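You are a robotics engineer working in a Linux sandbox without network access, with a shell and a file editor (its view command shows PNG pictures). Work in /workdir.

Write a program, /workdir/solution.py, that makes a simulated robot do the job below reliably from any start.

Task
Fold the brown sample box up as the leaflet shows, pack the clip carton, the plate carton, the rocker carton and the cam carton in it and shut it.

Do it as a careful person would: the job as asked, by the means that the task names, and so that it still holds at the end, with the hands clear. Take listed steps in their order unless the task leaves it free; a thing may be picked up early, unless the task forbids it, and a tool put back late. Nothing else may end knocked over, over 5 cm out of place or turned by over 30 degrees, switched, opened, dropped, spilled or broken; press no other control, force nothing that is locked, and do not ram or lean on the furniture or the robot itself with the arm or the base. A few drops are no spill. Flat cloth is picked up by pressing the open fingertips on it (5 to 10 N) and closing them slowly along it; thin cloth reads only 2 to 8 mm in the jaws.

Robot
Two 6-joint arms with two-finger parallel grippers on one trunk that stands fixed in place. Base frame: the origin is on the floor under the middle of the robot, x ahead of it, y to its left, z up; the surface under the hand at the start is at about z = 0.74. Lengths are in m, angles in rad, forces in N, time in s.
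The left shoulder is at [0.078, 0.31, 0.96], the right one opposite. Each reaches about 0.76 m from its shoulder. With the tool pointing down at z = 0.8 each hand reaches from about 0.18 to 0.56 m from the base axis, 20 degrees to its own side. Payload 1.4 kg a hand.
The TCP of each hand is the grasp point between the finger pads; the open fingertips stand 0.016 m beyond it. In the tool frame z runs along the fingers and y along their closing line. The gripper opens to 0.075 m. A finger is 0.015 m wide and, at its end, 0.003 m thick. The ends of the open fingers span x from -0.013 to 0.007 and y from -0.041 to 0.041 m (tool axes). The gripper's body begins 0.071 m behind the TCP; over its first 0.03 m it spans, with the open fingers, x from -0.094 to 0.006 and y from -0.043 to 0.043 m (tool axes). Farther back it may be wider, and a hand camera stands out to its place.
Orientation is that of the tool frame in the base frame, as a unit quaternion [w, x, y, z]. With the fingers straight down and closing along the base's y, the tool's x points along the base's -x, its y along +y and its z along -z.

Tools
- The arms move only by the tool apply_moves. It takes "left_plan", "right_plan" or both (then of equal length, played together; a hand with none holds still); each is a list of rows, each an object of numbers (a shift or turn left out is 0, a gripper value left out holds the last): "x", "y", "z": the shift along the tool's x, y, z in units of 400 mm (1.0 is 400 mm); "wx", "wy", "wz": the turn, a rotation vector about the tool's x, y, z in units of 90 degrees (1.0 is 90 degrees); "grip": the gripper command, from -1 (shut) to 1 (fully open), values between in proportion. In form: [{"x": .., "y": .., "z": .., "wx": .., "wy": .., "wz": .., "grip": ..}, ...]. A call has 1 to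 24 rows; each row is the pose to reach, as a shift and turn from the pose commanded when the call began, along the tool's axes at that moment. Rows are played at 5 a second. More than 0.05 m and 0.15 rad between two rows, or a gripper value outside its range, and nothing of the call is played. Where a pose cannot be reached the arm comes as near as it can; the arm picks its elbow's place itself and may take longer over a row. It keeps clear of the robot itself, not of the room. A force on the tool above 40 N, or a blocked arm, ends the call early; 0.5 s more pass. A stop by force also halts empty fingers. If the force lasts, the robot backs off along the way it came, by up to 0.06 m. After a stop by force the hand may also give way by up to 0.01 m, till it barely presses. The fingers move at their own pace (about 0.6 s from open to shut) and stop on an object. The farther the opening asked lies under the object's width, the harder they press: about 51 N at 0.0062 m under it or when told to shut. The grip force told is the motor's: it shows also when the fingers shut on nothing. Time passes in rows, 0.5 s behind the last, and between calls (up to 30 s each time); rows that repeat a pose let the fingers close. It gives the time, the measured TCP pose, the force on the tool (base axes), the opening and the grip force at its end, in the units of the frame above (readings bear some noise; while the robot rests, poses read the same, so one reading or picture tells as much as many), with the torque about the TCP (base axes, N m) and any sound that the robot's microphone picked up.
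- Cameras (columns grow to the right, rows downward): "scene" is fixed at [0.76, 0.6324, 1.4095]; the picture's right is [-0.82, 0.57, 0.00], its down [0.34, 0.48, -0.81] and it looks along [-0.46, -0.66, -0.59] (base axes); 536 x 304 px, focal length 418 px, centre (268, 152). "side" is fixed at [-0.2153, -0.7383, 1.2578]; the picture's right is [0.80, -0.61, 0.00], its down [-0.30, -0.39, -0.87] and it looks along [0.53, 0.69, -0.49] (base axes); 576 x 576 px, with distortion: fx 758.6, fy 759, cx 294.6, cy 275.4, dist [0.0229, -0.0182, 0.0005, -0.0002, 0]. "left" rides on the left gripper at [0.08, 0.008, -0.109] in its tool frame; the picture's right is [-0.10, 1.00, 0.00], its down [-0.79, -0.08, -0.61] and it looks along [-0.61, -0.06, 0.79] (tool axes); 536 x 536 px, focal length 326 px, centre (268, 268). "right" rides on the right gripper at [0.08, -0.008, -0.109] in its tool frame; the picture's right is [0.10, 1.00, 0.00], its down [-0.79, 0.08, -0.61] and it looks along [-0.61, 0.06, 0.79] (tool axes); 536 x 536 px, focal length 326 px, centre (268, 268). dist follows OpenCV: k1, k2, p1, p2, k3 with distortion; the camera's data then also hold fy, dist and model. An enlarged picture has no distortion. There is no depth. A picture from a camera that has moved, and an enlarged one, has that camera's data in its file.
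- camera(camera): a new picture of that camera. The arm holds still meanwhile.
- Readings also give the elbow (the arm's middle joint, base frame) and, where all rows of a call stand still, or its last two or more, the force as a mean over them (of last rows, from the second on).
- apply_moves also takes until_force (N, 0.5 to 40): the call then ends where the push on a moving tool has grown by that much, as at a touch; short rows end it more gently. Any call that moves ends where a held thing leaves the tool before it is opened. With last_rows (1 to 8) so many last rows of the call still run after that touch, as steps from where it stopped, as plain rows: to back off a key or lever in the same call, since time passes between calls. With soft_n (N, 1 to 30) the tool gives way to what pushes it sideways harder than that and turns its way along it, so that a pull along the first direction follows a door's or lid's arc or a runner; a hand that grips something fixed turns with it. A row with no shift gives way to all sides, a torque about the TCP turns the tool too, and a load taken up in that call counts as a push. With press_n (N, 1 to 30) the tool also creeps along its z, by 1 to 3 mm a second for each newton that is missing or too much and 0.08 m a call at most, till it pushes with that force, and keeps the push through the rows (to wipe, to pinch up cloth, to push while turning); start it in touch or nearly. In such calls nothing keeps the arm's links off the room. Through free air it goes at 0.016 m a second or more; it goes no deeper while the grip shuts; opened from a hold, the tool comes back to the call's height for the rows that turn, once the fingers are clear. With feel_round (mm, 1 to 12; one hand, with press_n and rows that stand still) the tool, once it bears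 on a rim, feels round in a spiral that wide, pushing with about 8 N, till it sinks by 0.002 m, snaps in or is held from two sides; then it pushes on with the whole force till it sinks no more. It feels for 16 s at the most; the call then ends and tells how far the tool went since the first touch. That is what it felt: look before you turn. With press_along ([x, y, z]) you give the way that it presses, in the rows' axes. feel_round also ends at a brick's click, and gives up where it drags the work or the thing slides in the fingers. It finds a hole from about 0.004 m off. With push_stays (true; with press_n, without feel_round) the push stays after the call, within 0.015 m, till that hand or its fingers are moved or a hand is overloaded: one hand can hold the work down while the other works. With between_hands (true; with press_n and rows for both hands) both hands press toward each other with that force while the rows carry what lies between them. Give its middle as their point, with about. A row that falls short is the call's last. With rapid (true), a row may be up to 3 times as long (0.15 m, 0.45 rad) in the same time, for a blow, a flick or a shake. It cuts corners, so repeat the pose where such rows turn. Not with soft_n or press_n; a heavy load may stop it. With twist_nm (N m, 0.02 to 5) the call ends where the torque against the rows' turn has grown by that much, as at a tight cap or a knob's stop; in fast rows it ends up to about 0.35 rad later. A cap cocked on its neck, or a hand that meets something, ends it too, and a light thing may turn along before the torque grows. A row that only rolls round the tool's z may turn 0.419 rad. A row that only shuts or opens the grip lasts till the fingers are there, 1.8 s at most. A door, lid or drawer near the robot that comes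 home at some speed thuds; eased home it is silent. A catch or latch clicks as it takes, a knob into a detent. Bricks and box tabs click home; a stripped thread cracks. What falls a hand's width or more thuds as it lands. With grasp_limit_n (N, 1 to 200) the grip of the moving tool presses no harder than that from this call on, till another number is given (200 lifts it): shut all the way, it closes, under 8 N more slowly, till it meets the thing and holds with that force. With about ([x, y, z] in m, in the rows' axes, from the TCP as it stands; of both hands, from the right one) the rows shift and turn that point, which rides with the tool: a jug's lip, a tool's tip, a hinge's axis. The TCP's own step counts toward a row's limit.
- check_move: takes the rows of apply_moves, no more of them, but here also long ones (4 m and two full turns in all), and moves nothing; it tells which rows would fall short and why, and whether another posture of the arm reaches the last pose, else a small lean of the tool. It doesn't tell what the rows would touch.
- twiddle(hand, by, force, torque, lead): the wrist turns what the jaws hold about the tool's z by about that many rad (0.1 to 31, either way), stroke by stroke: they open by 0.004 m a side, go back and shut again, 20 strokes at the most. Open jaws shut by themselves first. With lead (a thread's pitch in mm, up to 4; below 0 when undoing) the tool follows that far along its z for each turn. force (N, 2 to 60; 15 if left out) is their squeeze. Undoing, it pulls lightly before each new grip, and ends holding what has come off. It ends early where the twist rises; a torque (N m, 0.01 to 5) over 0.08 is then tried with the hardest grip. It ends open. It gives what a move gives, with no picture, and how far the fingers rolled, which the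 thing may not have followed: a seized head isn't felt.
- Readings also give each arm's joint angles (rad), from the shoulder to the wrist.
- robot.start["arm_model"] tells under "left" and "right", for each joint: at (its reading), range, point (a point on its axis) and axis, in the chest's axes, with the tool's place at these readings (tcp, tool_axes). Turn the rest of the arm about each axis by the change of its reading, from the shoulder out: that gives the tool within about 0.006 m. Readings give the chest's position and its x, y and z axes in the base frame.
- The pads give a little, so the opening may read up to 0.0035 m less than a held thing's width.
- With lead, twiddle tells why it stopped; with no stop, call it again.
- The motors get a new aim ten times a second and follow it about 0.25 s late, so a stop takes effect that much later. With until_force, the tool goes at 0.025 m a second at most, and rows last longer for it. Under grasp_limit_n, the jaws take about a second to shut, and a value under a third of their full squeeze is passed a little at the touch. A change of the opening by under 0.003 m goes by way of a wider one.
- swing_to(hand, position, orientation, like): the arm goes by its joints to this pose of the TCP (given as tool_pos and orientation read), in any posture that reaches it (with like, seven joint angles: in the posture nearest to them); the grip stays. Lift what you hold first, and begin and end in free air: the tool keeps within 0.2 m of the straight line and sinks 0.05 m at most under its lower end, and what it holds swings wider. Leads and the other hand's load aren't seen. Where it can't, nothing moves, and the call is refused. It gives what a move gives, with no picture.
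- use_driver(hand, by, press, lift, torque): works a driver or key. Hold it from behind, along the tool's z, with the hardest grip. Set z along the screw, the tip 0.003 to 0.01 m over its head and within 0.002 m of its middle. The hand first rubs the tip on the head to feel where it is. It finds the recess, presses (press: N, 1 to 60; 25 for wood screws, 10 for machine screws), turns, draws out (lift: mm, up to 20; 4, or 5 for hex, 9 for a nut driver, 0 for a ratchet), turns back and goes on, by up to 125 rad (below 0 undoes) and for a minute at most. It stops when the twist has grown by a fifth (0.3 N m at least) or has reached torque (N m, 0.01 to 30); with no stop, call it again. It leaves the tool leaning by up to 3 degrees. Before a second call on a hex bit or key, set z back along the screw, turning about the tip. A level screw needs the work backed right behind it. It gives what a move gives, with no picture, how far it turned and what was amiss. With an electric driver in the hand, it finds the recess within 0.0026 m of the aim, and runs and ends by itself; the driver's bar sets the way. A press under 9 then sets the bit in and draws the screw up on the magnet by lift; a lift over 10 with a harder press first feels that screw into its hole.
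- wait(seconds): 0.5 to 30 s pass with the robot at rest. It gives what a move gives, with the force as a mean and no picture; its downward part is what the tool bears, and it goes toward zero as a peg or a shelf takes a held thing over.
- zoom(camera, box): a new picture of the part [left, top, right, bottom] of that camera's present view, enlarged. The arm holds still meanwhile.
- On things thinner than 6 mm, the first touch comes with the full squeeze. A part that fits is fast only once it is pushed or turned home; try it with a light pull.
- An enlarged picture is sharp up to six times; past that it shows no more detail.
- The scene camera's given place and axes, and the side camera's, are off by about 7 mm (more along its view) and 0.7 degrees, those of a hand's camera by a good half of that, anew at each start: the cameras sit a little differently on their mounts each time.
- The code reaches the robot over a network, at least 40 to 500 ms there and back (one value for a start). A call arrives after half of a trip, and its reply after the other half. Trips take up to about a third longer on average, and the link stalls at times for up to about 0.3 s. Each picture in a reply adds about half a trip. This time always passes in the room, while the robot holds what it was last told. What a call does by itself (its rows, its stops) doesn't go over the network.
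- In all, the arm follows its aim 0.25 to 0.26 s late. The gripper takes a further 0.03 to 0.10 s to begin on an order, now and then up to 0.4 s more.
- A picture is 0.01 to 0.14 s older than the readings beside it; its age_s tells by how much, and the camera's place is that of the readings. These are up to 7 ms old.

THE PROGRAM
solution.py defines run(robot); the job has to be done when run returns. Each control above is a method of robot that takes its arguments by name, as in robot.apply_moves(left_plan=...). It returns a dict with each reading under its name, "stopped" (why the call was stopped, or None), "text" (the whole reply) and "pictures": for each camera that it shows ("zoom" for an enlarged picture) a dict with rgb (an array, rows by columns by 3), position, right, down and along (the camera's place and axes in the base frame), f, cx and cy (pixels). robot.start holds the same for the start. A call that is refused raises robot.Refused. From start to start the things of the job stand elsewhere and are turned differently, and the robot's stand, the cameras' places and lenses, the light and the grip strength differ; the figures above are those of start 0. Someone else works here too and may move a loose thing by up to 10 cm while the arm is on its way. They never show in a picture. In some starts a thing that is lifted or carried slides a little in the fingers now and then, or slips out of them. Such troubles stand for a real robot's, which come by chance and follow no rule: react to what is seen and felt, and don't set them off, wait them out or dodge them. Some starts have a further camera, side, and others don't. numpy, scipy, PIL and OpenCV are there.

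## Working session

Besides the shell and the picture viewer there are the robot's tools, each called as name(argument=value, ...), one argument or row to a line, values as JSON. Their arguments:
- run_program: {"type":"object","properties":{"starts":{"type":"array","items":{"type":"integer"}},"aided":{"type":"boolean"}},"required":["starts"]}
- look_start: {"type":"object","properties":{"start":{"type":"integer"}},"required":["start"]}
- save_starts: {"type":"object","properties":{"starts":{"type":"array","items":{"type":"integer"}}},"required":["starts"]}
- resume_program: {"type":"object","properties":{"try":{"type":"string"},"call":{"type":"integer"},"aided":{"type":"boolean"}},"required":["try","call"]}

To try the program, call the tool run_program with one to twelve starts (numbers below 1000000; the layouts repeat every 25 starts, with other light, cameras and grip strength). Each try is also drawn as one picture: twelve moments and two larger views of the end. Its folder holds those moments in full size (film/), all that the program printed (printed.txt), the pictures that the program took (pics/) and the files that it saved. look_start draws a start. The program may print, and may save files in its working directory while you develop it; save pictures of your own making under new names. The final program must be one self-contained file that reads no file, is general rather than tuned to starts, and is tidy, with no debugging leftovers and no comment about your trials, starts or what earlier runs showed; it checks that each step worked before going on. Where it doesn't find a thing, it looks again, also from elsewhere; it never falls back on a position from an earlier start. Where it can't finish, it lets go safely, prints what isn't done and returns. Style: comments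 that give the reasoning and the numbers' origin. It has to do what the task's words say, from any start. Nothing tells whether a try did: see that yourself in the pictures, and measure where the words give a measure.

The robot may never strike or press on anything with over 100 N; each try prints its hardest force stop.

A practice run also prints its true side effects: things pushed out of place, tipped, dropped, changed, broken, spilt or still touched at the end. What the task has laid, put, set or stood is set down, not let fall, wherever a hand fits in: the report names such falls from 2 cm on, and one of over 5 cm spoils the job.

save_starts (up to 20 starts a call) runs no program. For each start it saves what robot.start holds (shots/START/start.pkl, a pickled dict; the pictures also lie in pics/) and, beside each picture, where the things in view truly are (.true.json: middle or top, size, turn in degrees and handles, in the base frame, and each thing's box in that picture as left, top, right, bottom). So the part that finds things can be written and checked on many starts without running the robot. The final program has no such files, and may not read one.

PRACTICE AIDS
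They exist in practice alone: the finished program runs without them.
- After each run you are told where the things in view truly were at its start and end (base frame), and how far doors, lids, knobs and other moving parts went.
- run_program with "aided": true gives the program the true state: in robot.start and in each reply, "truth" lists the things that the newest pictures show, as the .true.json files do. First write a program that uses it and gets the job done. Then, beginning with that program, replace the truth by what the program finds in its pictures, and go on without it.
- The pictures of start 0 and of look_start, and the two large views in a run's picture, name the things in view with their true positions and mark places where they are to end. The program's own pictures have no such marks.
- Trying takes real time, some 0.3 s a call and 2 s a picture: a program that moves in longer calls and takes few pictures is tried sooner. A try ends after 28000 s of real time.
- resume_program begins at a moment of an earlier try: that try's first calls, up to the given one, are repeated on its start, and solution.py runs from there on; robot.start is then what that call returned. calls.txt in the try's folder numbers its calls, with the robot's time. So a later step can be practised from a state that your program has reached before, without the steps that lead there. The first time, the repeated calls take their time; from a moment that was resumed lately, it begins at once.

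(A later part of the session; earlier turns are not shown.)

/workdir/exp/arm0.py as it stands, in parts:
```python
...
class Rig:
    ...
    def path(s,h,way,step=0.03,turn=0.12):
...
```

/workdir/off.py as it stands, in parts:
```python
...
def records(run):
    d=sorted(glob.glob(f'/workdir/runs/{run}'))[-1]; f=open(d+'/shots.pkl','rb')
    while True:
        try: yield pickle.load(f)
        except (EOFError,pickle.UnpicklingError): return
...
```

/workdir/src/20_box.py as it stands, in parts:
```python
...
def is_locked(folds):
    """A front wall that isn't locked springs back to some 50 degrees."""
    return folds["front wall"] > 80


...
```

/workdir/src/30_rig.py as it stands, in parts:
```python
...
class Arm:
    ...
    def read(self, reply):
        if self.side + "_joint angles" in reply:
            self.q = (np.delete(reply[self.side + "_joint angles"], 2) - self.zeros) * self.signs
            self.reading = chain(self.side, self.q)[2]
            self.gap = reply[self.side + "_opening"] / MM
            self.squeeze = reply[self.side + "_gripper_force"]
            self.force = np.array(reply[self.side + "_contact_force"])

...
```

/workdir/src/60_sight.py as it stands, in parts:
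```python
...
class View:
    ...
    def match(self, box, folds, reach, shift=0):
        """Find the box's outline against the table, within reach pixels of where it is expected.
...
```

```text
truly, parts that move: brown sample box right side turns from 90 (shut) to 0 (open) degrees: -0 at the start, -0 to 134.9 on the way, 89.3 at the end; brown sample box back wall turns from 90 (shut) to 0 (open) degrees: -0 at the start, -0.5 to 87.6 on the way, 87.6 at the end; brown sample box right back ear turns from 90 (shut) to 0 (open) degrees: 0 at the start, -0.9 to 172 on the way, 90 at the end; brown sample box front wall turns from 90 (shut) to 0 (open) degrees: -0 at the start, -0.1 to 92 on the way, 89.4 at the end; brown sample box right front ear turns from 90 (shut) to 0 (open) degrees: -0 at the start, -0.9 to 154.6 on the way, 89.6 at the end; brown sample box wall top turns from 90 (shut) to 0 (open) degrees: 0 at the start, -0.2 to 84 on the way, 83.6 at the end; brown sample box left side turns from 90 (shut) to 0 (open) degrees: 0 at the start, 0 to 126.8 on the way, 90.1 at the end; brown sample box inner wall turns from 90 (shut) to 0 (open) degrees: 0 at the start, 0 to 116.1 on the way, 95.5 at the end
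Setback at the right lid wing: stopped in row 1 (right hand): the force on the tool passed its limit at 40 N (the readings are from after the stop); the commanded pose is now the measured one
Setback at the lid: the box has been moved
The box is folded, packed and shut.

start 308: the program ran to its end; ended at 1891 s after 1091 calls; force stops 3, the hardest at 40 N; side effects: none; picture: runs/079_start308/film.png
truly, at the start (base frame, m): brown sample box middle [0.444, -0.187, 0.741], turned 164.0 degrees; clip carton middle [0.335, 0.229, 0.75], turned -10.0 degrees; brown sample box inside top [0.444, -0.188, 0.743], turned 164.0 degrees; plate carton middle [0.541, 0.131, 0.75], turned 107.0 degrees; rocker carton middle [0.372, 0.136, 0.75], turned 18.0 degrees; cam carton middle [0.5, 0.032, 0.75], turned -20.0 degrees; module grid middle [0.37, 0.58, 0.744], turned -89.0 degrees; brown sample box right front ear middle [0.376, -0.062, 0.741], turned to -0.0 degrees (shut 90.0, open 0.0); brown sample box right side middle [0.349, -0.16, 0.741], turned to 0.0 degrees (shut 90.0, open 0.0); cap nut middle [0.365, 0.41, 0.748], turned -90.0 degrees; brown sample box front wall middle [0.471, -0.091, 0.741], turned to -0.0 degrees (shut 90.0, open 0.0); lamp lens middle [0.43, 0.41, 0.746], turned -90.0 degrees; back box middle [0.485, 0.58, 0.774], turned -90.0 degrees; brown sample box wall top middle [0.478, -0.066, 0.741], turned to -0.0 degrees (shut 90.0, open 0.0); brown sample box right back ear middle [0.322, -0.255, 0.741], turned to 0.0 degrees (shut 90.0, open 0.0); brown sample box inner wall middle [0.485, -0.042, 0.741], turned to 0.0 degrees (shut 90.0, open 0.0)
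truly, at the end (base frame, m): brown sample box middle [0.349, -0.178, 0.741], turned 179.0 degrees; clip carton middle [0.322, -0.148, 0.753], turned 179.0 degrees; brown sample box inside top [0.349, -0.18, 0.743], turned 179.0 degrees; plate carton middle [0.379, -0.151, 0.753], turned 0.0 degrees; rocker carton middle [0.389, -0.215, 0.753], turned -4.0 degrees; cam carton middle [0.319, -0.209, 0.753], turned -179.0 degrees; cap nut middle [0.365, 0.35, 0.748], turned -90.0 degrees; cap nut middle [0.365, 0.41, 0.748], turned -90.0 degrees; brown sample box back wall middle [0.348, -0.256, 0.764], turned to 87.3 degrees (shut 90.0, open 0.0); brown sample box right back ear middle [0.297, -0.251, 0.764], turned to 89.6 degrees (shut 90.0, open 0.0); dimmer knob middle [0.43, 0.35, 0.747], turned -90.0 degrees; brown sample box left back ear middle [0.399, -0.252, 0.764], turned to 89.4 degrees (shut 90.0, open 0.0); lamp lens middle [0.43, 0.41, 0.746], turned -90.0 degrees; brown sample box lid middle [0.349, -0.185, 0.785], turned to 93.8 degrees (shut 90.0, open 0.0); brown sample box right lid wing middle [0.277, -0.182, 0.768], turned to 90.5 degrees (shut 90.0, open 0.0); brown sample box right side middle [0.272, -0.177, 0.764], turned to 89.3 degrees (shut 90.0, open 0.0)
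truly, parts that move: brown sample box right front ear turns from 90 (shut) to 0 (open) degrees: -0 at the start, -0.1 to 159.4 on the way, 89.6 at the end; brown sample box right side turns from 90 (shut) to 0 (open) degrees: 0 at the start, 0 to 134.1 on the way, 89.3 at the end; brown sample box front wall turns from 90 (shut) to 0 (open) degrees: -0 at the start, -0.2 to 92.9 on the way, 89.4 at the end; brown sample box wall top turns from 90 (shut) to 0 (open) degrees: -0 at the start, -0.1 to 96.6 on the way, 83.8 at the end; brown sample box right back ear turns from 90 (shut) to 0 (open) degrees: 0 at the start, -0.1 to 172 on the way, 89.6 at the end; brown sample box inner wall turns from 90 (shut) to 0 (open) degrees: 0 at the start, -0.2 to 111.6 on the way, 95.2 at the end; brown sample box back wall turns from 90 (shut) to 0 (open) degrees: -0 at the start, -0.5 to 87.3 on the way, 87.3 at the end; brown sample box right lid wing turns from 90 (shut) to 0 (open) degrees: 0 at the start, 0 to 125.9 on the way, 90.5 at the end
Setback at the right side: stopped in row 6 (right hand): the force on the tool passed its limit at 40 N (the readings are from after the stop); the commanded pose is now the measured one
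Setback at the left side: stopped in row 18 (left hand): the force on the tool passed its limit at 40 N (the readings are from after the stop); the commanded pose is now the measured one
Setback at the left lid wing: stopped in row 2 (right hand): the force on the tool passed its limit at 40 N (the readings are from after the stop); the commanded pose is now the measured one
The box is folded, packed and shut.

start 309: the program ran to its end; ended at 1625 s after 1007 calls; force stops 1, the hardest at 40 N; side effects: none; picture: runs/079_start309/film.png
truly, at the start (base frame, m): brown sample box middle [0.518, -0.032, 0.742], turned 128.0 degrees; clip carton middle [0.496, 0.16, 0.75], turned -147.0 degrees; brown sample box inside top [0.517, -0.033, 0.743], turned 128.0 degrees; plate carton middle [0.698, 0.14, 0.75], turned 147.0 degrees; rocker carton middle [0.583, 0.202, 0.75], turned 82.0 degrees; cam carton middle [0.646, 0.255, 0.75], turned -18.0 degrees; brown sample box right lid wing middle [0.309, -0.082, 0.742], turned to 0.0 degrees (shut 90.0, open 0.0); brown sample box lid middle [0.366, -0.15, 0.742], turned to 0.0 degrees (shut 90.0, open 0.0); brown sample box lid flap middle [0.295, -0.205, 0.742], turned to 0.0 degrees (shut 90.0, open 0.0); brown sample box right back ear middle [0.38, -0.014, 0.742], turned to 0.0 degrees (shut 90.0, open 0.0); brown sample box back wall middle [0.44, -0.093, 0.742], turned to -0.0 degrees (shut 90.0, open 0.0); brown sample box left lid wing middle [0.418, -0.223, 0.742], turned to 0.0 degrees (shut 90.0, open 0.0); brown sample box left back ear middle [0.501, -0.171, 0.742], turned to 0.0 degrees (shut 90.0, open 0.0); brown sample box right side middle [0.458, 0.046, 0.742],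 turned to 0.0 degrees (shut 90.0, open 0.0); brown sample box right front ear middle [0.538, 0.109, 0.741], turned to -0.0 degrees (shut 90.0, open 0.0); brown sample box left side middle [0.579, -0.11, 0.742], turned to -0.0 degrees (shut 90.0, open 0.0)
truly, at the end (base frame, m): brown sample box middle [0.364, -0.021, 0.741], turned -170.0 degrees; clip carton middle [0.341, -0.059, 0.753], turned -169.0 degrees; brown sample box inside top [0.365, -0.023, 0.743], turned -170.0 degrees; plate carton middle [0.395, -0.051, 0.753], turned -169.0 degrees; rocker carton middle [0.385, 0.018, 0.753], turned 13.0 degrees; cam carton middle [0.329, 0.0, 0.753], turned 11.0 degrees; leaflet middle [0.587, -0.308, 0.873], turned -130.0 degrees; brown sample box right back ear middle [0.327, -0.101, 0.764], turned to 92.2 degrees (shut 90.0, open 0.0); brown sample box back wall middle [0.378, -0.097, 0.764], turned to 87.6 degrees (shut 90.0, open 0.0); brown sample box wall top middle [0.351, 0.051, 0.787], turned to 88.8 degrees (shut 90.0, open 0.0); brown sample box left back ear middle [0.428, -0.083, 0.764], turned to 92.2 degrees (shut 90.0, open 0.0); brown sample box front wall middle [0.35, 0.055, 0.764], turned to 89.3 degrees (shut 90.0, open 0.0); brown sample box left front ear middle [0.398, 0.06, 0.764], turned to 89.6 degrees (shut 90.0, open 0.0); brown sample box inner wall middle [0.352, 0.048, 0.764], turned to 90.3 degrees (shut 90.0, open 0.0); brown sample box lid flap middle [0.352, 0.043, 0.765], turned to 86.1 degrees (shut 90.0, open 0.0); brown sample box right front ear middle [0.304, 0.043, 0.764], turned to 89.6 degrees (shut 90.0, open 0.0)
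truly, parts that move: brown sample box right lid wing turns from 90 (shut) to 0 (open) degrees: 0 at the start, 0 to 141.4 on the way, 91.1 at the end; brown sample box lid turns from 90 (shut) to 0 (open) degrees: 0 at the start, -1.2 to 93.6 on the way, 93.6 at the end; brown sample box lid flap turns from 90 (shut) to 0 (open) degrees: 0 at the start, 0 to 128.8 on the way, 86.1 at the end; brown sample box right back ear turns from 90 (shut) to 0 (open) degrees: 0 at the start, 0 to 172 on the way, 92.2 at the end; brown sample box back wall turns from 90 (shut) to 0 (open) degrees: -0 at the start, -0.2 to 87.6 on the way, 87.6 at the end; brown sample box left lid wing turns from 90 (shut) to 0 (open) degrees: 0 at the start, 0 to 131.1 on the way, 90.2 at the end; brown sample box left back ear turns from 90 (shut) to 0 (open) degrees: 0 at the start, -0.1 to 172 on the way, 92.2 at the end; brown sample box right side turns from 90 (shut) to 0 (open) degrees: 0 at the start, 0 to 130.4 on the way, 89.6 at the end
Setback at the inner wall: stopped in row 4 (right hand): the force on the tool passed its limit at 40 N (the readings are from after the stop); the commanded pose is now the measured one
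Setback at the plate carton: the fingers did not get to their place (down)
The box is folded, packed and shut.

start 310: the program ran to its end; ended at 1905 s after 1148 calls; force stops 1, the hardest at 40 N; side effects: none; picture: runs/079_start310/film.png
truly, at the start (base frame, m): brown sample box middle [0.292, -0.084, 0.741], turned 133.0 degrees; clip carton middle [0.547, 0.169, 0.75], turned -62.0 degrees; brown sample box inside top [0.291, -0.086, 0.743], turned 133.0 degrees; plate carton middle [0.689, 0.069, 0.75], turned -47.0 degrees; rocker carton middle [0.417, 0.129, 0.75], turned -44.0 degrees; cam carton middle [0.523, -0.07, 0.75], turned -24.0 degrees; brown sample box left side middle [0.36, -0.157, 0.741], turned to 0.0 degrees (shut 90.0, open 0.0); brown sample box left back ear middle [0.287, -0.224, 0.741], turned to 0.0 degrees (shut 90.0, open 0.0); leaflet middle [0.471, -0.34, 0.873], turned -134.0 degrees; brown sample box left front ear middle [0.434, -0.088, 0.741], turned to -0.0 degrees (shut 90.0, open 0.0); brown sample box back wall middle [0.219, -0.152, 0.741], turned to -0.0 degrees (shut 90.0, open 0.0); brown sample box front wall middle [0.365, -0.017, 0.741], turned to -0.0 degrees (shut 90.0, open 0.0); brown sample box right front ear middle [0.3, 0.057, 0.741], turned to -0.0 degrees (shut 90.0, open 0.0); brown sample box wall top middle [0.384, 0.001, 0.741], turned to -0.0 degrees (shut 90.0, open 0.0); brown sample box left lid wing middle [0.209, -0.283, 0.741], turned to 0.0 degrees (shut 90.0, open 0.0); brown sample box inner wall middle [0.403, 0.018, 0.741], turned to 0.0 degrees (shut 90.0, open 0.0)
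truly, at the end (base frame, m): brown sample box middle [0.362, 0.03, 0.741], turned -172.0 degrees; clip carton middle [0.331, -0.005, 0.753], turned 8.0 degrees; brown sample box inside top [0.362, 0.029, 0.743], turned -172.0 degrees; plate carton middle [0.398, 0.002, 0.753], turned 8.0 degrees; rocker carton middle [0.322, 0.051, 0.753], turned 8.0 degrees; cam carton middle [0.386, 0.061, 0.753], turned 8.0 degrees; leaflet middle [0.471, -0.34, 0.873], turned -134.0 degrees; brown sample box wall top middle [0.352, 0.103, 0.787], turned to 79.9 degrees (shut 90.0, open 0.0); brown sample box front wall middle [0.351, 0.106, 0.764], turned to 89.4 degrees (shut 90.0, open 0.0); brown sample box inner wall middle [0.352, 0.099, 0.765], turned to 99.1 degrees (shut 90.0, open 0.0); brown sample box left front ear middle [0.4, 0.11, 0.764], turned to 89.6 degrees (shut 90.0, open 0.0); brown sample box right front ear middle [0.304, 0.097, 0.764], turned to 89.6 degrees (shut 90.0, open 0.0); brown sample box lid flap middle [0.353, 0.095, 0.766], turned to 86.4 degrees (shut 90.0, open 0.0); brown sample box right back ear middle [0.321, -0.048, 0.764], turned to 91.9 degrees (shut 90.0, open 0.0); brown sample box back wall middle [0.373, -0.046, 0.764], turned to 87.6 degrees (shut 90.0, open 0.0); brown sample box lid middle [0.363, 0.024, 0.785], turned to 93.3 degrees (shut 90.0, open 0.0)
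truly, parts that move: brown sample box left side turns from 90 (shut) to 0 (open) degrees: 0 at the start, 0 to 125.8 on the way, 89.4 at the end; brown sample box left back ear turns from 90 (shut) to 0 (open) degrees: 0 at the start, 0 to 172 on the way, 91.9 at the end; brown sample box left front ear turns from 90 (shut) to 0 (open) degrees: -0 at the start, -0 to 163.8 on the way, 89.6 at the end; brown sample box back wall turns from 90 (shut) to 0 (open) degrees: -0 at the start, -0.7 to 87.6 on the way, 87.6 at the end; brown sample box front wall turns from 90 (shut) to 0 (open) degrees: -0 at the start, -0.2 to 91.8 on the way, 89.4 at the end; brown sample box right front ear turns from 90 (shut) to 0 (open) degrees: -0 at the start, -0.1 to 172 on the way, 89.6 at the end; brown sample box wall top turns from 90 (shut) to 0 (open) degrees: -0 at the start, -0.2 to 80.3 on the way, 79.9 at the end; brown sample box left lid wing turns from 90 (shut) to 0 (open) degrees: 0 at the start, 0 to 132.8 on the way, 90.4 at the end
Setback at the right side: stopped in row 6 (right hand): the force on the tool passed its limit at 40 N (the readings are from after the stop); the commanded pose is now the measured one
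Setback at the lid: the box has been moved
The box is folded, packed and shut.

start 311: the program ran to its end; ended at 1459 s after 839 calls; force stops 1, the hardest at 40 N; side effects: none; picture: runs/079_start311/film.png
truly, at the start (base frame, m): brown sample box middle [0.326, -0.135, 0.741], turned 179.0 degrees; clip carton middle [0.424, 0.205, 0.75], turned -6.0 degrees; brown sample box inside top [0.326, -0.136, 0.743], turned 179.0 degrees; plate carton middle [0.568, 0.138, 0.75], turned 155.0 degrees; rocker carton middle [0.296, 0.133, 0.75], turned -175.0 degrees; cam carton middle [0.393, 0.101, 0.75], turned -72.0 degrees; brown sample box front wall middle [0.327, -0.035, 0.741], turned to -0.0 degrees (shut 90.0, open 0.0); brown sample box right side middle [0.227, -0.134, 0.741], turned to 0.0 degrees (shut 90.0, open 0.0); brown sample box wall top middle [0.328, -0.01, 0.741], turned to -0.0 degrees (shut 90.0, open 0.0); brown sample box right front ear middle [0.228, -0.032, 0.741], turned to -0.0 degrees (shut 90.0, open 0.0); brown sample box left side middle [0.425, -0.136, 0.741], turned to 0.0 degrees (shut 90.0, open 0.0); brown sample box inner wall middle [0.328, 0.016, 0.741], turned to 0.0 degrees (shut 90.0, open 0.0); brown sample box back wall middle [0.325, -0.234, 0.741], turned to -0.0 degrees (shut 90.0, open 0.0); brown sample box left front ear middle [0.426, -0.034, 0.741], turned to -0.0 degrees (shut 90.0, open 0.0); brown sample box right back ear middle [0.226, -0.232, 0.741], turned to 0.0 degrees (shut 90.0, open 0.0); brown sample box left back ear middle [0.424, -0.234, 0.741], turned to 0.0 degrees (shut 90.0, open 0.0)
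truly, at the end (base frame, m): brown sample box middle [0.415, -0.083, 0.741], turned 158.0 degrees; clip carton middle [0.393, -0.047, 0.753], turned -24.0 degrees; brown sample box inside top [0.414, -0.084, 0.743], turned 158.0 degrees; plate carton middle [0.432, -0.123, 0.753], turned 158.0 degrees; rocker carton middle [0.371, -0.106, 0.753], turned 158.0 degrees; cam carton middle [0.455, -0.076, 0.753], turned 159.0 degrees; dimmer knob middle [0.33, 0.35, 0.747], turned -90.0 degrees; lamp lens middle [0.33, 0.41, 0.746], turned -90.0 degrees; cap nut middle [0.265, 0.35, 0.748], turned -90.0 degrees; cap nut middle [0.265, 0.41, 0.748], turned -90.0 degrees; rocker middle [0.405, 0.359, 0.747], turned -94.0 degrees; rocker middle [0.405, 0.415, 0.747], turned -87.0 degrees; rocker middle [0.405, 0.303, 0.747], turned -84.0 degrees; earth bar middle [0.485, 0.375, 0.747], turned -86.0 degrees; back box middle [0.385, 0.58, 0.774], turned -90.0 degrees; brown sample box back wall middle [0.385, -0.155, 0.764], turned to 87.5 degrees (shut 90.0, open 0.0)
truly, parts that move: brown sample box front wall turns from 90 (shut) to 0 (open) degrees: -0 at the start, -0.2 to 91.9 on the way, 89.4 at the end; brown sample box right side turns from 90 (shut) to 0 (open) degrees: 0 at the start, 0 to 130.9 on the way, 89.3 at the end; brown sample box wall top turns from 90 (shut) to 0 (open) degrees: -0 at the start, -0.1 to 84.2 on the way, 83.7 at the end; brown sample box right front ear turns from 90 (shut) to 0 (open) degrees: -0 at the start, -3.6 to 159.1 on the way, 89.6 at the end; brown sample box left side turns from 90 (shut) to 0 (open) degrees: 0 at the start, 0 to 127.2 on the way, 89.3 at the end; brown sample box inner wall turns from 90 (shut) to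 0 (open) degrees: 0 at the start, 0 to 122.3 on the way, 95.4 at the end; brown sample box back wall turns from 90 (shut) to 0 (open) degrees: -0 at the start, -0.5 to 87.5 on the way, 87.5 at the end; brown sample box left front ear turns from 90 (shut) to 0 (open) degrees: -0 at the start, -0.1 to 163.9 on the way, 89.6 at the end
Setback at the left lid wing: stopped in row 2 (right hand): the force on the tool passed its limit at 40 N (the readings are from after the stop); the commanded pose is now the measured one
The box is folded, packed and shut.
```

```bash
cd /workdir; cat > ends.py <<'EOF'
"""ends.py GLOB: the last hand-camera picture of each run"""
import sys,glob,cv2,numpy as np,os
ims=[]
for d in sorted(glob.glob('runs/'+sys.argv[1])):
    ps=sorted([p for p in glob.glob(d+'/pics/*.png') if 'left' in p or 'right' in p],key=lambda p:int(os.path.basename(p).split('_')[0]))
    im=cv2.imread(ps[-int(sys.argv[2]) if len(sys.argv)>2 else -1])[:300]; cv2.putText(im,d[-3:],(3,290),0,1,(255,255,255),2); ims.append(cv2.resize(im,(400,224),interpolation=cv2.INTER_AREA))
ims+=[ims[0]*0]*(-len(ims)%3); cv2.imwrite('v/ends.png',np.vstack([np.hstack(ims[i:i+3]) for i in range(0,len(ims),3)]))
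EOF
python3 ends.py '079*'
```

```text
(no output)
```

View /workdir/v/ends.png

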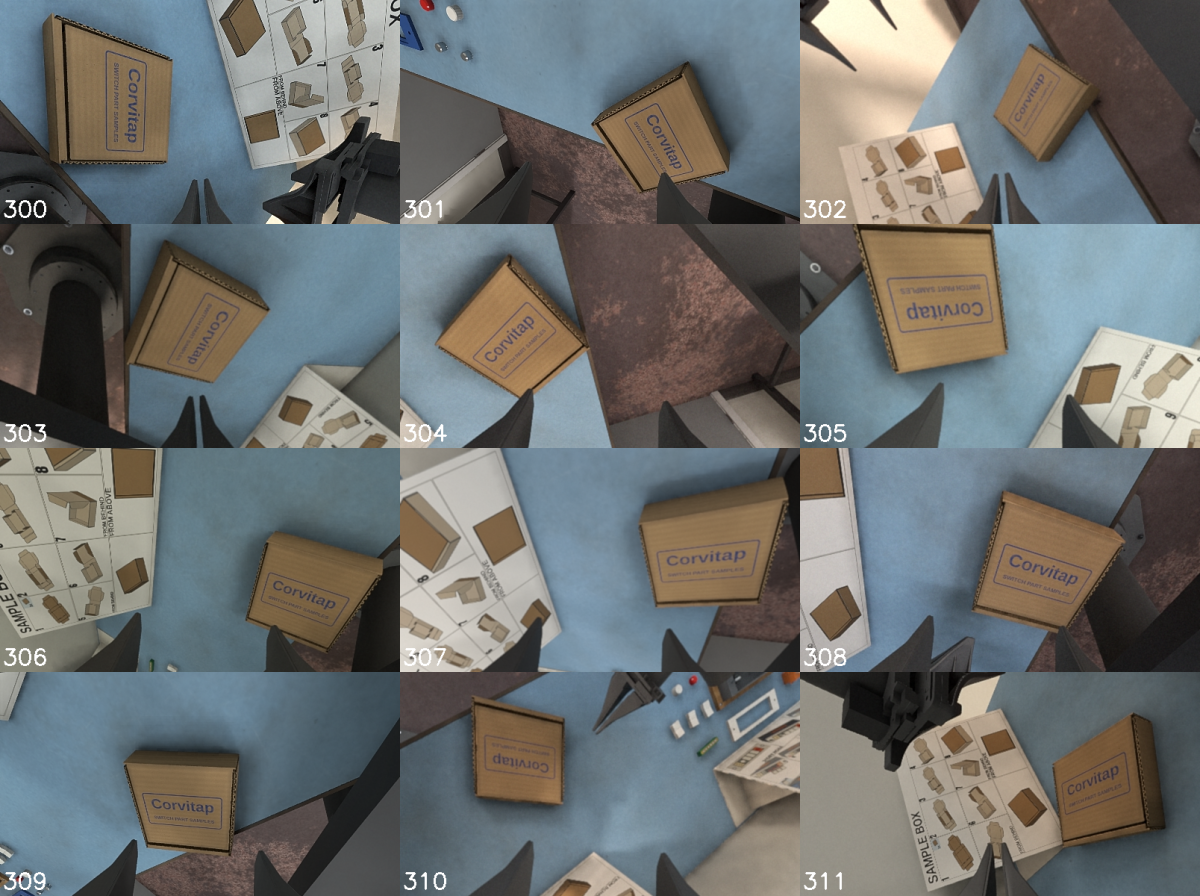

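View /workdir/runs/079_start300/film.png

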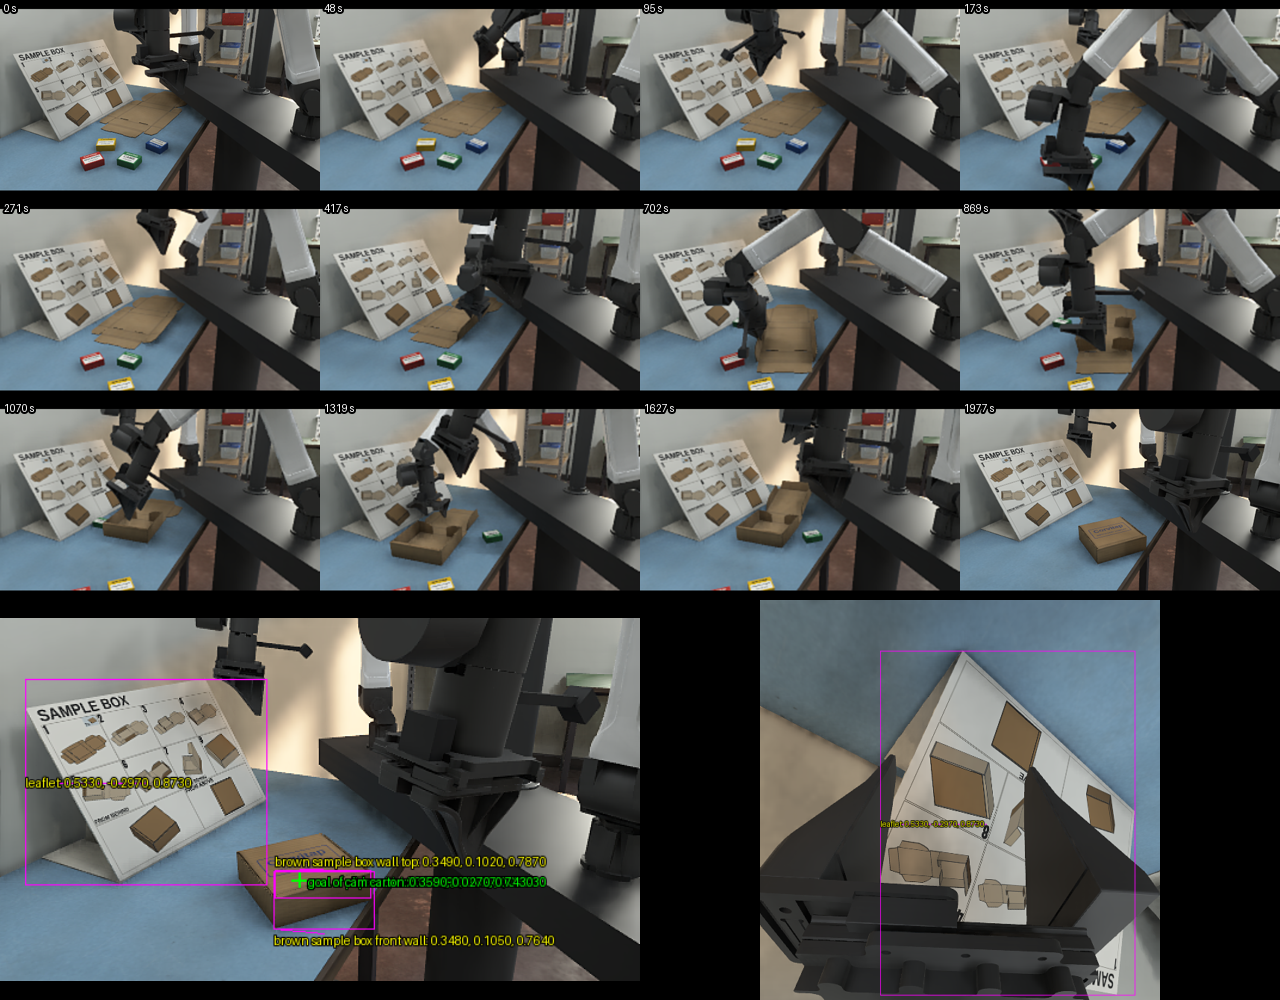

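```bash
cd /workdir; awk '/^class Roll/,/^class LiftLid/' src/50_steps.py; cat > t77.py <<'EOF'
exec(open('off.py').read())
import re
for g in sys.argv[1:]:
  for d in sorted(glob.glob('runs/'+g)):
    seq=[]
    for r in records(d[5:]):
        if r['kind']=='shot' and 'wall top' in r['truth'] and is_locked(r['folds']):
            t=r['truth']['wall top']; seq.append(t.get('angle',t))
    print(d[-3:],seq[:1],seq[-1:],end=' | ')
EOF
python3 t77.py '078_start263' | cut -c1-600
```

```text
class Roll(Step):
    """Raise the front wall, roll the inner wall over the ears and press it home, while the other hand pins the base.

    The shut fingers get under the inner wall's lifted edge and take it up. Then the jaws open, the
    inner tip pushing the inner wall down while the outer one backs the front wall, and shut on both.
    """

    REACH = 36  # mm from the inner wall's crease to the fingertip; with less, the wall top would bend instead
    sprung = {"front wall": 50, "wall top": 38, "inner wall": 68}

    def __init__(self, folds):
        self.wall, self.bent = folds["front wall"], folds["wall top"] + folds["inner wall"]
        self.fresh = self.wall < 30 or self.bent < 80  # else it has been rolled before, and did not lock
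        # N outward: a front wall that is pushed past square wedges the sides and the ears under the inner wall.
        self.pull = 1.5 if self.fresh else -3
        ways = self.ways((1, -1), (5, 15, 28), (-35, -25), (48, 20, -35))
        result = {name: 90 for name in PANELS if "front" in name or "side" in name or name in self.sprung}
        # The fingertips' long side lies across the wall's top, so that they can't miss it.
        styles = itertools.product((-130, -110, -90, -70, -50, 50, 70, 90, 110, 130), range(-45, 46, 15), (-62, 62))
        seats = [pressing(facing(camera_side, lean, 0), (0, 0, TIP), (x, HALF_BASE - 3, WALL + 4), 30, abs(lean) * 2e-4)
                 for camera_side, lean, x in styles]
        shapes = [folds] + [{**FLAT, "front wall": 92, "wall top": top} for top in (30, 60, 90)]
        helps = [Help(pins(((0, -30, CARD), (0, -15, CARD)), 18), None, shapes), Help(Choice(seats), ["held"], [FLAT])]
        super().__init__("front wall", {**folds, **dict.fromkeys(self.sprung, 0)}, result, ways, helps)

    def way(self, sense, lean, under, aside):
        def at(ahead, height, tilt, gap=3, force=(0, 0), grip=None):
            return key(jaw_axes(Y, sense, tilt, lean), (7, -sense * gap / 2, TIP), (-sense * aside, HALF_BASE + ahead, height),
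                       gap, grip, (0, *force))

        def beneath(wall, bent, reach):
            """Where the fingertip is when its back bears the inner wall; wall and wall top measure 52 mm."""
            ahead, height, _ = 52 * heading(wall) + reach * heading(wall + bent) + 3 * heading(wall + bent - 90)
            return ahead, max(height + CARD / 2, 4)

        def rising(wall, bent, reach, gap, push=2.5):
            """The inner wall gives by 18 degrees under the push; the fingertip trails, so it aims well inside the edge."""
            ahead, height = beneath(wall, max(bent, self.bent + min(18, wall - self.wall)), reach)
            return at(ahead, height, under, gap, push * unit((-height, ahead)))

        def rolled(angle, press, short=0):
            """The inner tip on the inner wall, which points so far below the level; the outer tip stays put."""
            ahead, height = -4 - self.REACH * cos(angle) - 4 * sin(angle), 54 - (self.REACH + 4) * sin(angle)
            gap = math.hypot(2 - ahead, height - 20)
            return at(ahead, height, math.atan2(20 - height, max(2 - ahead, 25)) / DEG, gap, (self.pull * cos(angle), -press), gap - short)

        if self.fresh:
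            start = beneath(self.wall - 12, self.bent, 32)
            down = at(max(beneath(self.wall, self.bent, WALL)[0] + 14, start[0]), start[1], under)
            # The jaws open wide early, so that the outer tip comes at the front wall from outside and not from above.
            raising = [at(*start, under)] + [rising(wall, 0, 21, np.interp(wall, (25, 65), (3, FULL_GAP)))
                                             for wall in np.linspace(self.wall, 82, 10)]
            over = [rising(87, 58, 26, FULL_GAP, 3), rising(87, 76, 31, 62, 3), at(-34, 58, under, 50, (0, -4))]
        else:
            # The inner wall is now too limp to lift by, so the outer tip stands the wall up.
            down, raising = at(-20, 64, -35, FULL_GAP), [at(-45, 70, -35, FULL_GAP, (-2.5, 0)), at(-59, 77, -35, FULL_GAP, (-5, 0))]
            over = [at(-34, 66, -40, 48, (-5, 0))] * 6 + [at(-29, 50, -35, 39, (-4, -2))] * 2
        return Way({
            "above": [raised(down, 65)],
            "down": [down],
            "raise": raising,
            "over": over,
            "tuck": [at(-35, 54, -30, 50, (self.pull, -4)), *[at(-38, 42, -30, 50, (self.pull, -5))] * 2],
            "close": [rolled(30, 6), rolled(40, 7)],
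            "push": [rolled(50, 8, 3), rolled(60, 8, 4), rolled(60, 8, 4)],
            "shut": [rolled(75, 8, 6), rolled(90, 8, 10), rolled(90, 8, 12), rolled(90, 8, 12)],
            "held": [at(-8.5, 22, 3, 10, (0, -4), 0)] * 2,
            "eased": [at(-13.5, 22, 3, 15)] * 2,
            "open": [at(-40, 22, 0, FULL_GAP)],
            "leave": [at(-40, 50, 0, FULL_GAP), at(-20, 100, 0, FULL_GAP)],
        }, abs(lean - 15) * 2e-4 + (under + 35) * 3e-4)

    def run(self, hands):
        hands.go("down", grasp_limit_n=25)
        hands.go("raise", 10)
        hands.go("over", 8)
        hands.expect_at("over", 18)
        for _ in range(3 * self.fresh):
            hands.go("tuck", 5)
            hands.expect_at("tuck", 23)
            hands.go("close", 4, grasp_limit_n=10)
            if hands.miss("close")[2] < 13:
                break
            self.pull += 1
            hands.revise()
        for _ in range(3):
            hands.go("push", 4, grasp_limit_n=25)
            hands.go("shut", 4, grasp_limit_n=200)
            if hands.miss("shut")[2] < 12:
                break
        for aside in (0, -3, 3, 0):
            if not hands.clicked:
                self.seat(hands, aside)
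        hands.dismiss("open", "leave")
        hands.go("open", 6, grasp_limit_n=25)
        hands.go("leave")

    def seat(self, hands, aside):
        """The tabs only click into their slots under some 35 N from above, and while the jaws squeeze lightly."""
        hands.let_up()
        for squeeze in (25, 9):
            hands.go("held", 4, grasp_limit_n=squeeze)
        hands.expect_gap(6, 22)
        hands.frame = hands.frame @ pose(p=(hands.miss("held")[1] + aside) * MM * Y)  # the jaws tell where the wall is
        hands.press(1)
        for force in (12, 18):
            if not hands.clicked:
                hands.bear_down(hands.side, force)
        hands.go("eased", 5)
        if not hands.clicked:
            hands.bear_down(hands.helper, 36)


def lid_point(back, lid, along, inward=0.0):
    """Where a point lies (y, z in mm) that is so far along the lid from its crease and so far off its inner face."""
    total = back + lid
    return np.array([-HALF_BASE - WALL * cos(back) - along * cos(total) + inward * sin(total),
                     CARD / 2 + WALL * sin(back) + along * sin(total) + inward * cos(total)])


class LiftLid(Step):
263 [{'name': 'brown sample box wall top', 'centre': [0.392, -0.106, 0.787], 'moves': 'turns', 'axis': [1.0, 0.01, 0.0], 'pivot': [0.392, -0.102, 0.786], 'now': 89.2, 'shut_open': [90.0, 0.0], 't': 1114.8}] [{'name': 'brown sample box wall top', 'centre': [0.374, -0.108, 0.787], 'moves': 'turns', 'axis': [0.95, 0.32, 0.0], 'pivot': [0.373, -0.104, 0.786], 'now': 88.0, 'shut_open': [90.0, 0.0], 't': 2021.3}] | 
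```

```bash
cd /workdir; cat > t77.py <<'EOF'
exec(open('off.py').read())
import re
for g in sys.argv[1:]:
  for d in sorted(glob.glob('runs/'+g)):
    seq=[]
    for r in records(d[5:]):
        if r['kind']=='shot' and 'wall top' in r['truth'] and is_locked(r['folds']): seq.append(r['truth']['wall top']['now'])
    T=open(d+'/log.txt').read(); B=[b for b in re.split(r'\n(?=#)',T) if re.match(r'#\d+ Roll',b) and 'click' in b]
    ph=''
    if B:
        for l in B[-1].split('\n'):
            m=re.match(r'    (\w+): err (\S+)',l)
            if m and m[1] in('shut','held','eased'): ph+=' '+m[1][0]+':'+m[2].split(',')[2]
            if 'click' in l: ph+=' CLICK%d'%l.count('click')
    print(d[-3:],seq[:1],seq[-1:],ph[:110])
EOF
python3 t77.py '076*' '077*' '078*' | cut -c1-160
```

```text
215 [74.0] [75.0] 
223 [78.0] [77.6]  s:-2 h:-16 h:-13 CLICK2
225 [79.2] [79.1]  s:-6 h:-13 h:-13 CLICK2
226 [79.0] [78.5]  s:6 h:0 h:0 CLICK2
227 [79.3] [78.6]  s:6 h:-1 h:0 CLICK2
230 [79.0] [79.8]  s:-4 h:-11 h:-11 CLICK2
232 [79.5] [80.5]  s:4 h:-4 h:-3 CLICK2
234 [77.7] [77.4]  s:12 h:6 h:6 CLICK2
235 [81.5] [81.4]  s:-3 h:-9 h:-9 CLICK2
237 [] [] 
241 [] [] 
249 [] [] 
253 [81.6] [81.9]  s:-4 h:-9 h:-9 CLICK2 e:-3
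254 [85.3] [84.9]  s:-1 h:-8 h:-8 CLICK2 e:-5
256 [88.0] [89.0]  s:4 h:-14 h:-14 CLICK2 e:-6
258 [87.6] [87.1]  s:6 h:1 h:0 CLICK2 e:-4
260 [] [] 
261 [80.2] [79.9]  s:9 h:2 h:2 CLICK2 e:-4
262 [79.5] [80.5]  s:10 h:3 h:3 CLICK2 e:1
264 [81.6] [81.3]  s:-1 h:-8 h:-7 CLICK2 e:-4
266 [80.1] [79.5]  s:3 h:-4 h:-4 e:36 h:29 h:29 CLICK2 e:36
268 [86.4] [87.0]  s:1 h:-5 h:-6 CLICK2 e:-4
271 [87.6] [89.1]  s:-4 h:-11 h:-11 CLICK2 e:-4
274 [87.4] [87.0]  s:4 h:-3 h:-3 CLICK2 e:-5
263 [89.2] [88.0]  s:-4 h:-13 h:-12 CLICK2 e:-7
267 [80.5] [80.6]  s:-6 h:-11 h:-11 CLICK2 e:-4
269 [79.4] [78.9]  s:8 h:2 h:2 CLICK2 e:-2
270 [82.1] [81.2]  s:5 h:-2 h:-2 CLICK2 e:-4
272 [78.2] [77.7]  s:23 s:-6 h:-9 h:-9 CLICK2 e:-3
275 [81.0] [81.0]  s:-6 h:-11 h:-11 CLICK2 e:-4
276 [79.3] [78.9]  s:-5 h:-10 h:-9 CLICK2 e:-3
277 [83.8] [83.4]  s:-5 h:-15 h:-15 CLICK2 e:-3
280 [78.8] [83.3]  CLICK2 s:-1
284 [88.4] [87.8]  s:6 h:-1 h:-1 CLICK2 e:-3
285 [80.4] [80.4]  s:0 h:-7 h:-7 CLICK2 e:-3
298 [86.7] [86.8]  s:-6 h:-14 h:-14 CLICK2 e:-3
```

```bash
cd /workdir; for r in 077_start256 077_start258 078_start263 078_start284 078_start298 077_start271 077_start261 077_start262 078_start269 078_start272 078_start276 078_start267; do awk '/Roll/{b=$0} /click/{print substr(FILENAME,15,3), b}' runs/$r/log.txt | cut -c1-150; done; awk '/^#574/,/=>/' runs/078_start263/log.txt | cut -c1-170 | tail -14;  awk '/ Roll /,/=>/' runs/078_start269/log.txt | cut -c1-170 | tail -14
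```

```text
256 #521 Roll front wall l13 cam -163 lean 44>133 x-49 | cam -140 lean 32>-90 x3 cam 110 lean 0>-180 x62 
258 #526 Roll front wall l12 cam -163 lean 44>133 x-49 | cam -137 lean 32>-60 x6 cam 109 lean 15>-0 x66 
263 #574 Roll front wall l8 cam -163 lean 44>133 x-49 | cam -136 lean 18>-60 x3 cam 90 lean 15>-0 x66 
284 #515 Roll front wall l12 cam -163 lean 44>133 x-49 | cam -179 lean 18>-60 x-3 cam 129 lean 15>-0 x66 
298 #467 Roll front wall l7 cam -163 lean 44>133 x-21 | cam -137 lean 32>-60 x6 cam 90 lean 15>-0 x66 
271 #592 Roll front wall l9 cam -163 lean 44>133 x-49 | cam -136 lean 18>-60 x3 cam 130 lean 0>-180 x62 
261 #429 Roll front wall l12 cam -163 lean 44>133 x-49 | cam -179 lean 18>-60 x-3 cam 129 lean 15>-0 x66 
262 #578 Roll front wall l12 cam -163 lean 44>133 x-49 | cam -179 lean 18>-60 x-3 cam -90 lean 15>-0 x66 
269 #469 Roll front wall l12 cam -163 lean 44>133 x-49 | cam -179 lean 18>-60 x-3 cam -129 lean 15>-0 x66 
272 #560 Roll front wall l12 cam -163 lean 44>133 x-49 | cam -179 lean 18>-60 x-3 cam 129 lean 15>-0 x66 
276 #454 Roll front wall l12 cam -163 lean 44>133 x-49 | cam -179 lean 18>-60 x-3 cam 129 lean 15>-0 x66 
267 #494 Roll front wall l7 cam -163 lean 44>133 x-21 | cam -137 lean 32>-60 x6 cam 129 lean 15>-0 x66 
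      ov w84 t66 i14 along 34 off 1 tips 43,61 84,32 F 1,4 sq1 H16 
    tuck: err 1,2,1 gap 50/50 sq 2 F 0,0,5 {Rfront ear: 100, Rside: 91, front wall: 84, wall top: 90, inner wall: 15, Rback ear: 94, Lfront ear: 99, Lside: 91, Lback ear:
    close: err 1,1,8 gap 38/37 sq 10 F -1,-1,9 {Rfront ear: 98, wall top: 82, inner wall: 36, Lfront ear: 96} 
  NOTE stopped in row 5 (Lhand): the held thing Lthe tool; the commanded pose is now the measured one
    push: err -4,4,-15 gap 24/27 sq 1 F 2,-3,4 
    shut: err -5,-1,-4 gap 12/12 sq 48 F -4,8,8 {Rfront ear: 90, Rside: 88, front wall: 91, wall top: 73, inner wall: 108, Lfront ear: 90, back wall: 3, Lside: 88} 
    held: err -5,1,-13 gap 9/10 sq 21 F 2,-3,0 
    held: err -5,1,-12 gap 9/10 sq 12 F 2,-3,0 
  NOTE heard: click, click
    eased: err -3,4,-7 gap 15/15 sq 0 F 1,0,0 
    open: err -3,5,-5 gap 75/75 sq 0 F 1,-2,-1 
    leave: err -2,2,-7 gap 75/75 sq 0 F 1,-1,0 
    look 2: [0.0, 0.0] [0.5 0.6 0.1] [(89, (0.6)), (90, (0.0)), (90, (0.0))]
  => 394,-179,0 {front wall: 89, wall top: 90, inner wall: 90, Lside: 90, Rside: 89, Rfront ear: 90} 
    close: err 1,2,8 gap 38/37 sq 2 F 0,-3,10 {front wall: 90, Lside: 82, Rside: 82, Lfront ear: 91, inner wall: 89, Rfront ear: 91} 
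    push: err 2,0,6 gap 27/27 sq 18 F 0,2,11 
    shut: err 2,0,8 gap 11/12 sq 56 F -4,2,16 {wall top: 56, Lside: 87, Rside: 87, inner wall: 123} 
    held: err 3,0,2 gap 9/10 sq 21 F -2,0,3 
    held: err 2,1,2 gap 9/10 sq 13 F 0,1,3 
      p w90 t63 i117 along 26 off 2 tips 68,24 77,24 F 1,1 sq13 H28 
      P w90 t78 i102 along 28 off 5 tips 65,19 75,20 F 0,11 sq12 H28 
  NOTE heard: click, click
      P w90 t79 i101 along 30 off 6 tips 64,18 74,18 F -1,16 sq12 H29 
    eased: err -2,0,-2 gap 20/15 sq 0 F 0,1,1 
    open: err -1,0,0 gap 75/75 sq 0 F -1,-1,-1 
    leave: err -1,-2,-3 gap 75/75 sq 0 F 0,1,-3 
    look 2: [0.0, 0.0] [0.8 0.6 0.1] [(90, (0.5)), (90, (0.0)), (90, (0.0))]
  => 325,-29,-48 {front wall: 90, wall top: 90, inner wall: 90, Lside: 90, Lfront ear: 90, Rside: 89} 
```

```bash
cd /workdir; cat exp/z.py | head -50; wc -l exp/*.py | grep -v state; cat exp/aid.py | head -40; sed -n 1,36p src/50_steps.py; grep -n "def facing" -A8 src/*.py | cut -d- -f3- | cut -c1-150
```

```text
def peek(h,tag):
    h.rig.call('camera',camera='scene'); A=angles(); a=h.rig.arms[h.side]; Bi=inv(h.frame); T=Bi@a.pose
    tips=sorted(apply(T,np.array([(7,s*a.gap/2,TIP) for s in(1,-1)])*MM)/MM,key=lambda p:p[1])
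    w,t,i=[A.get(k,np.nan) for k in('front wall','wall top','inner wall')]
    if np.isnan(w+t+i): return log('      ',tag,A)
    c=np.array([HALF_BASE,1.5])+45*heading(w)[:2]+7*heading(w+t)[:2]; d=tips[0][1:]-c; u=heading(w+t+i)[:2]
    o=h.rig.arms[h.helper]
    log(f'      {tag} w{w:.0f} t{t:.0f} i{i:.0f} along {d@u:.0f} off {d[0]*u[1]-d[1]*u[0]:.0f} tips',*[ints(p[1:]) for p in tips],'F',ints((Bi[:3,:3]@a.force)[1:]),f'sq{a.squeeze:.0f} H{o.force[2]:.0f}',slid(h))
_go5=Hands.go
def go5(self,phase,pace=25,**k):
    _go5(self,phase,pace,**k)
    if isinstance(self.step,Roll) and phase in('raise','over'): peek(self,phase[:2])
Hands.go=go5
_harder=Hands.bear_down
def harder(self,side,force):
    if force!=18: peek(self,'p')
    _harder(self,side,force); peek(self,'P' if side==self.side else 'PP')
Hands.bear_down=harder
     7 exp/aid.py
    23 exp/aid11.py
    77 exp/arm0.py
    50 exp/cal11.py
   102 exp/dev.py
    22 exp/drag.py
    22 exp/e1.py
    16 exp/e10.py
     5 exp/e11.py
     6 exp/e12.py
    17 exp/e13.py
    11 exp/e14.py
    10 exp/e2.py
    17 exp/e3.py
    15 exp/e4.py
    18 exp/e5.py
    19 exp/e6.py
    33 exp/e7.py
    12 exp/e8.py
     7 exp/e9.py
    35 exp/fit0.py
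    72 exp/lib1.py
    23 exp/p1.py
     8 exp/s1.py
    20 exp/x.py
     8 exp/y.py
    19 exp/z.py
   681 total
COUNT={}; T0=time.time(); BUDGET=[4200]
_attempt2=Job.attempt
def attempt2(self,step,plan):
    k=(type(step).__name__,step.name); COUNT[k]=COUNT.get(k,0)+1
    if COUNT[k]>{'Pinch':14,'Slide':12,'Shift':14,'Carry':10,'Drag':8,'Shut':4,'Roll':4}.get(k[0],5) or time.time()-T0>BUDGET[0]: raise Enough(f'too many {k}')
    _attempt2(self,step,plan)
Job.attempt=attempt2
# ---------------------------------------------------------------- the folding steps

def stays(bent):
    """Where a crease comes to rest after it was bent so far: it gives back 24 degrees and a good quarter of the rest."""
    return max(0.0, 0.73 * (bent - 24))


def jaw_axes(out, sense, tilt, lean):
    """Tool axes for jaws that close across a crease. out leads from the inner finger to the outer one; tilt
    raises the outer finger; lean turns the hand about the closing line, toward its camera."""
    y, z = sense * (out * cos(tilt) + Z * sin(tilt)), out * sin(tilt) - Z * cos(tilt)
    return np.array([np.cross(y, z), y, z]).T @ rot(-Y * lean * DEG)


class Step:
    """A piece of work on the box: its folds before, those that change, the ways to do it and the help it needs."""

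    moves = np.eye(4)[None]  # where the step takes its keys along to, in the box frame
    keeps_off = BEHIND_FINGERS  # the balls that must not meet the box
    final = True  # whether it is to take its panel all the way
    sprung = {}  # where the card springs back to if it doesn't catch

    def __init__(self, name, folds, result, choice, helps=()):
        self.name, self.folds, self.result, self.choice, self.helps = name, dict(folds), result, choice, helps

    def ways(self, *styles):
        return Choice([self.way(*style)._replace(style=style) for style in itertools.product(*styles)])


class Pinch(Step):
    """Bend a panel at the blank's rim with one hand.

    The inner fingertip pins the blank behind the crease while the outer one presses on the panel's edge.
    Tilting the hand about the inner tip then lifts the edge by friction. From a panel that already stands
    high enough, shutting the jaws goes on to fold it over. A flat panel takes three pinches.
    """
src/30_rig.py:25:def facing(camera_side, lean=0.0, toward=None):
    """Tool axes with the fingers down and the camera toward a bearing, the hand leaning toward another."""
    x = heading(camera_side)
    tipped = rot(np.cross(Z, heading(camera_side if toward is None else toward)) * lean * DEG)
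    return tipped @ np.array([x, np.cross(-Z, x), -Z]).T


def foremost(points, direction):
    """The point that lies farthest in a direction, or the mean of those within a millimetre or so of it."""
```

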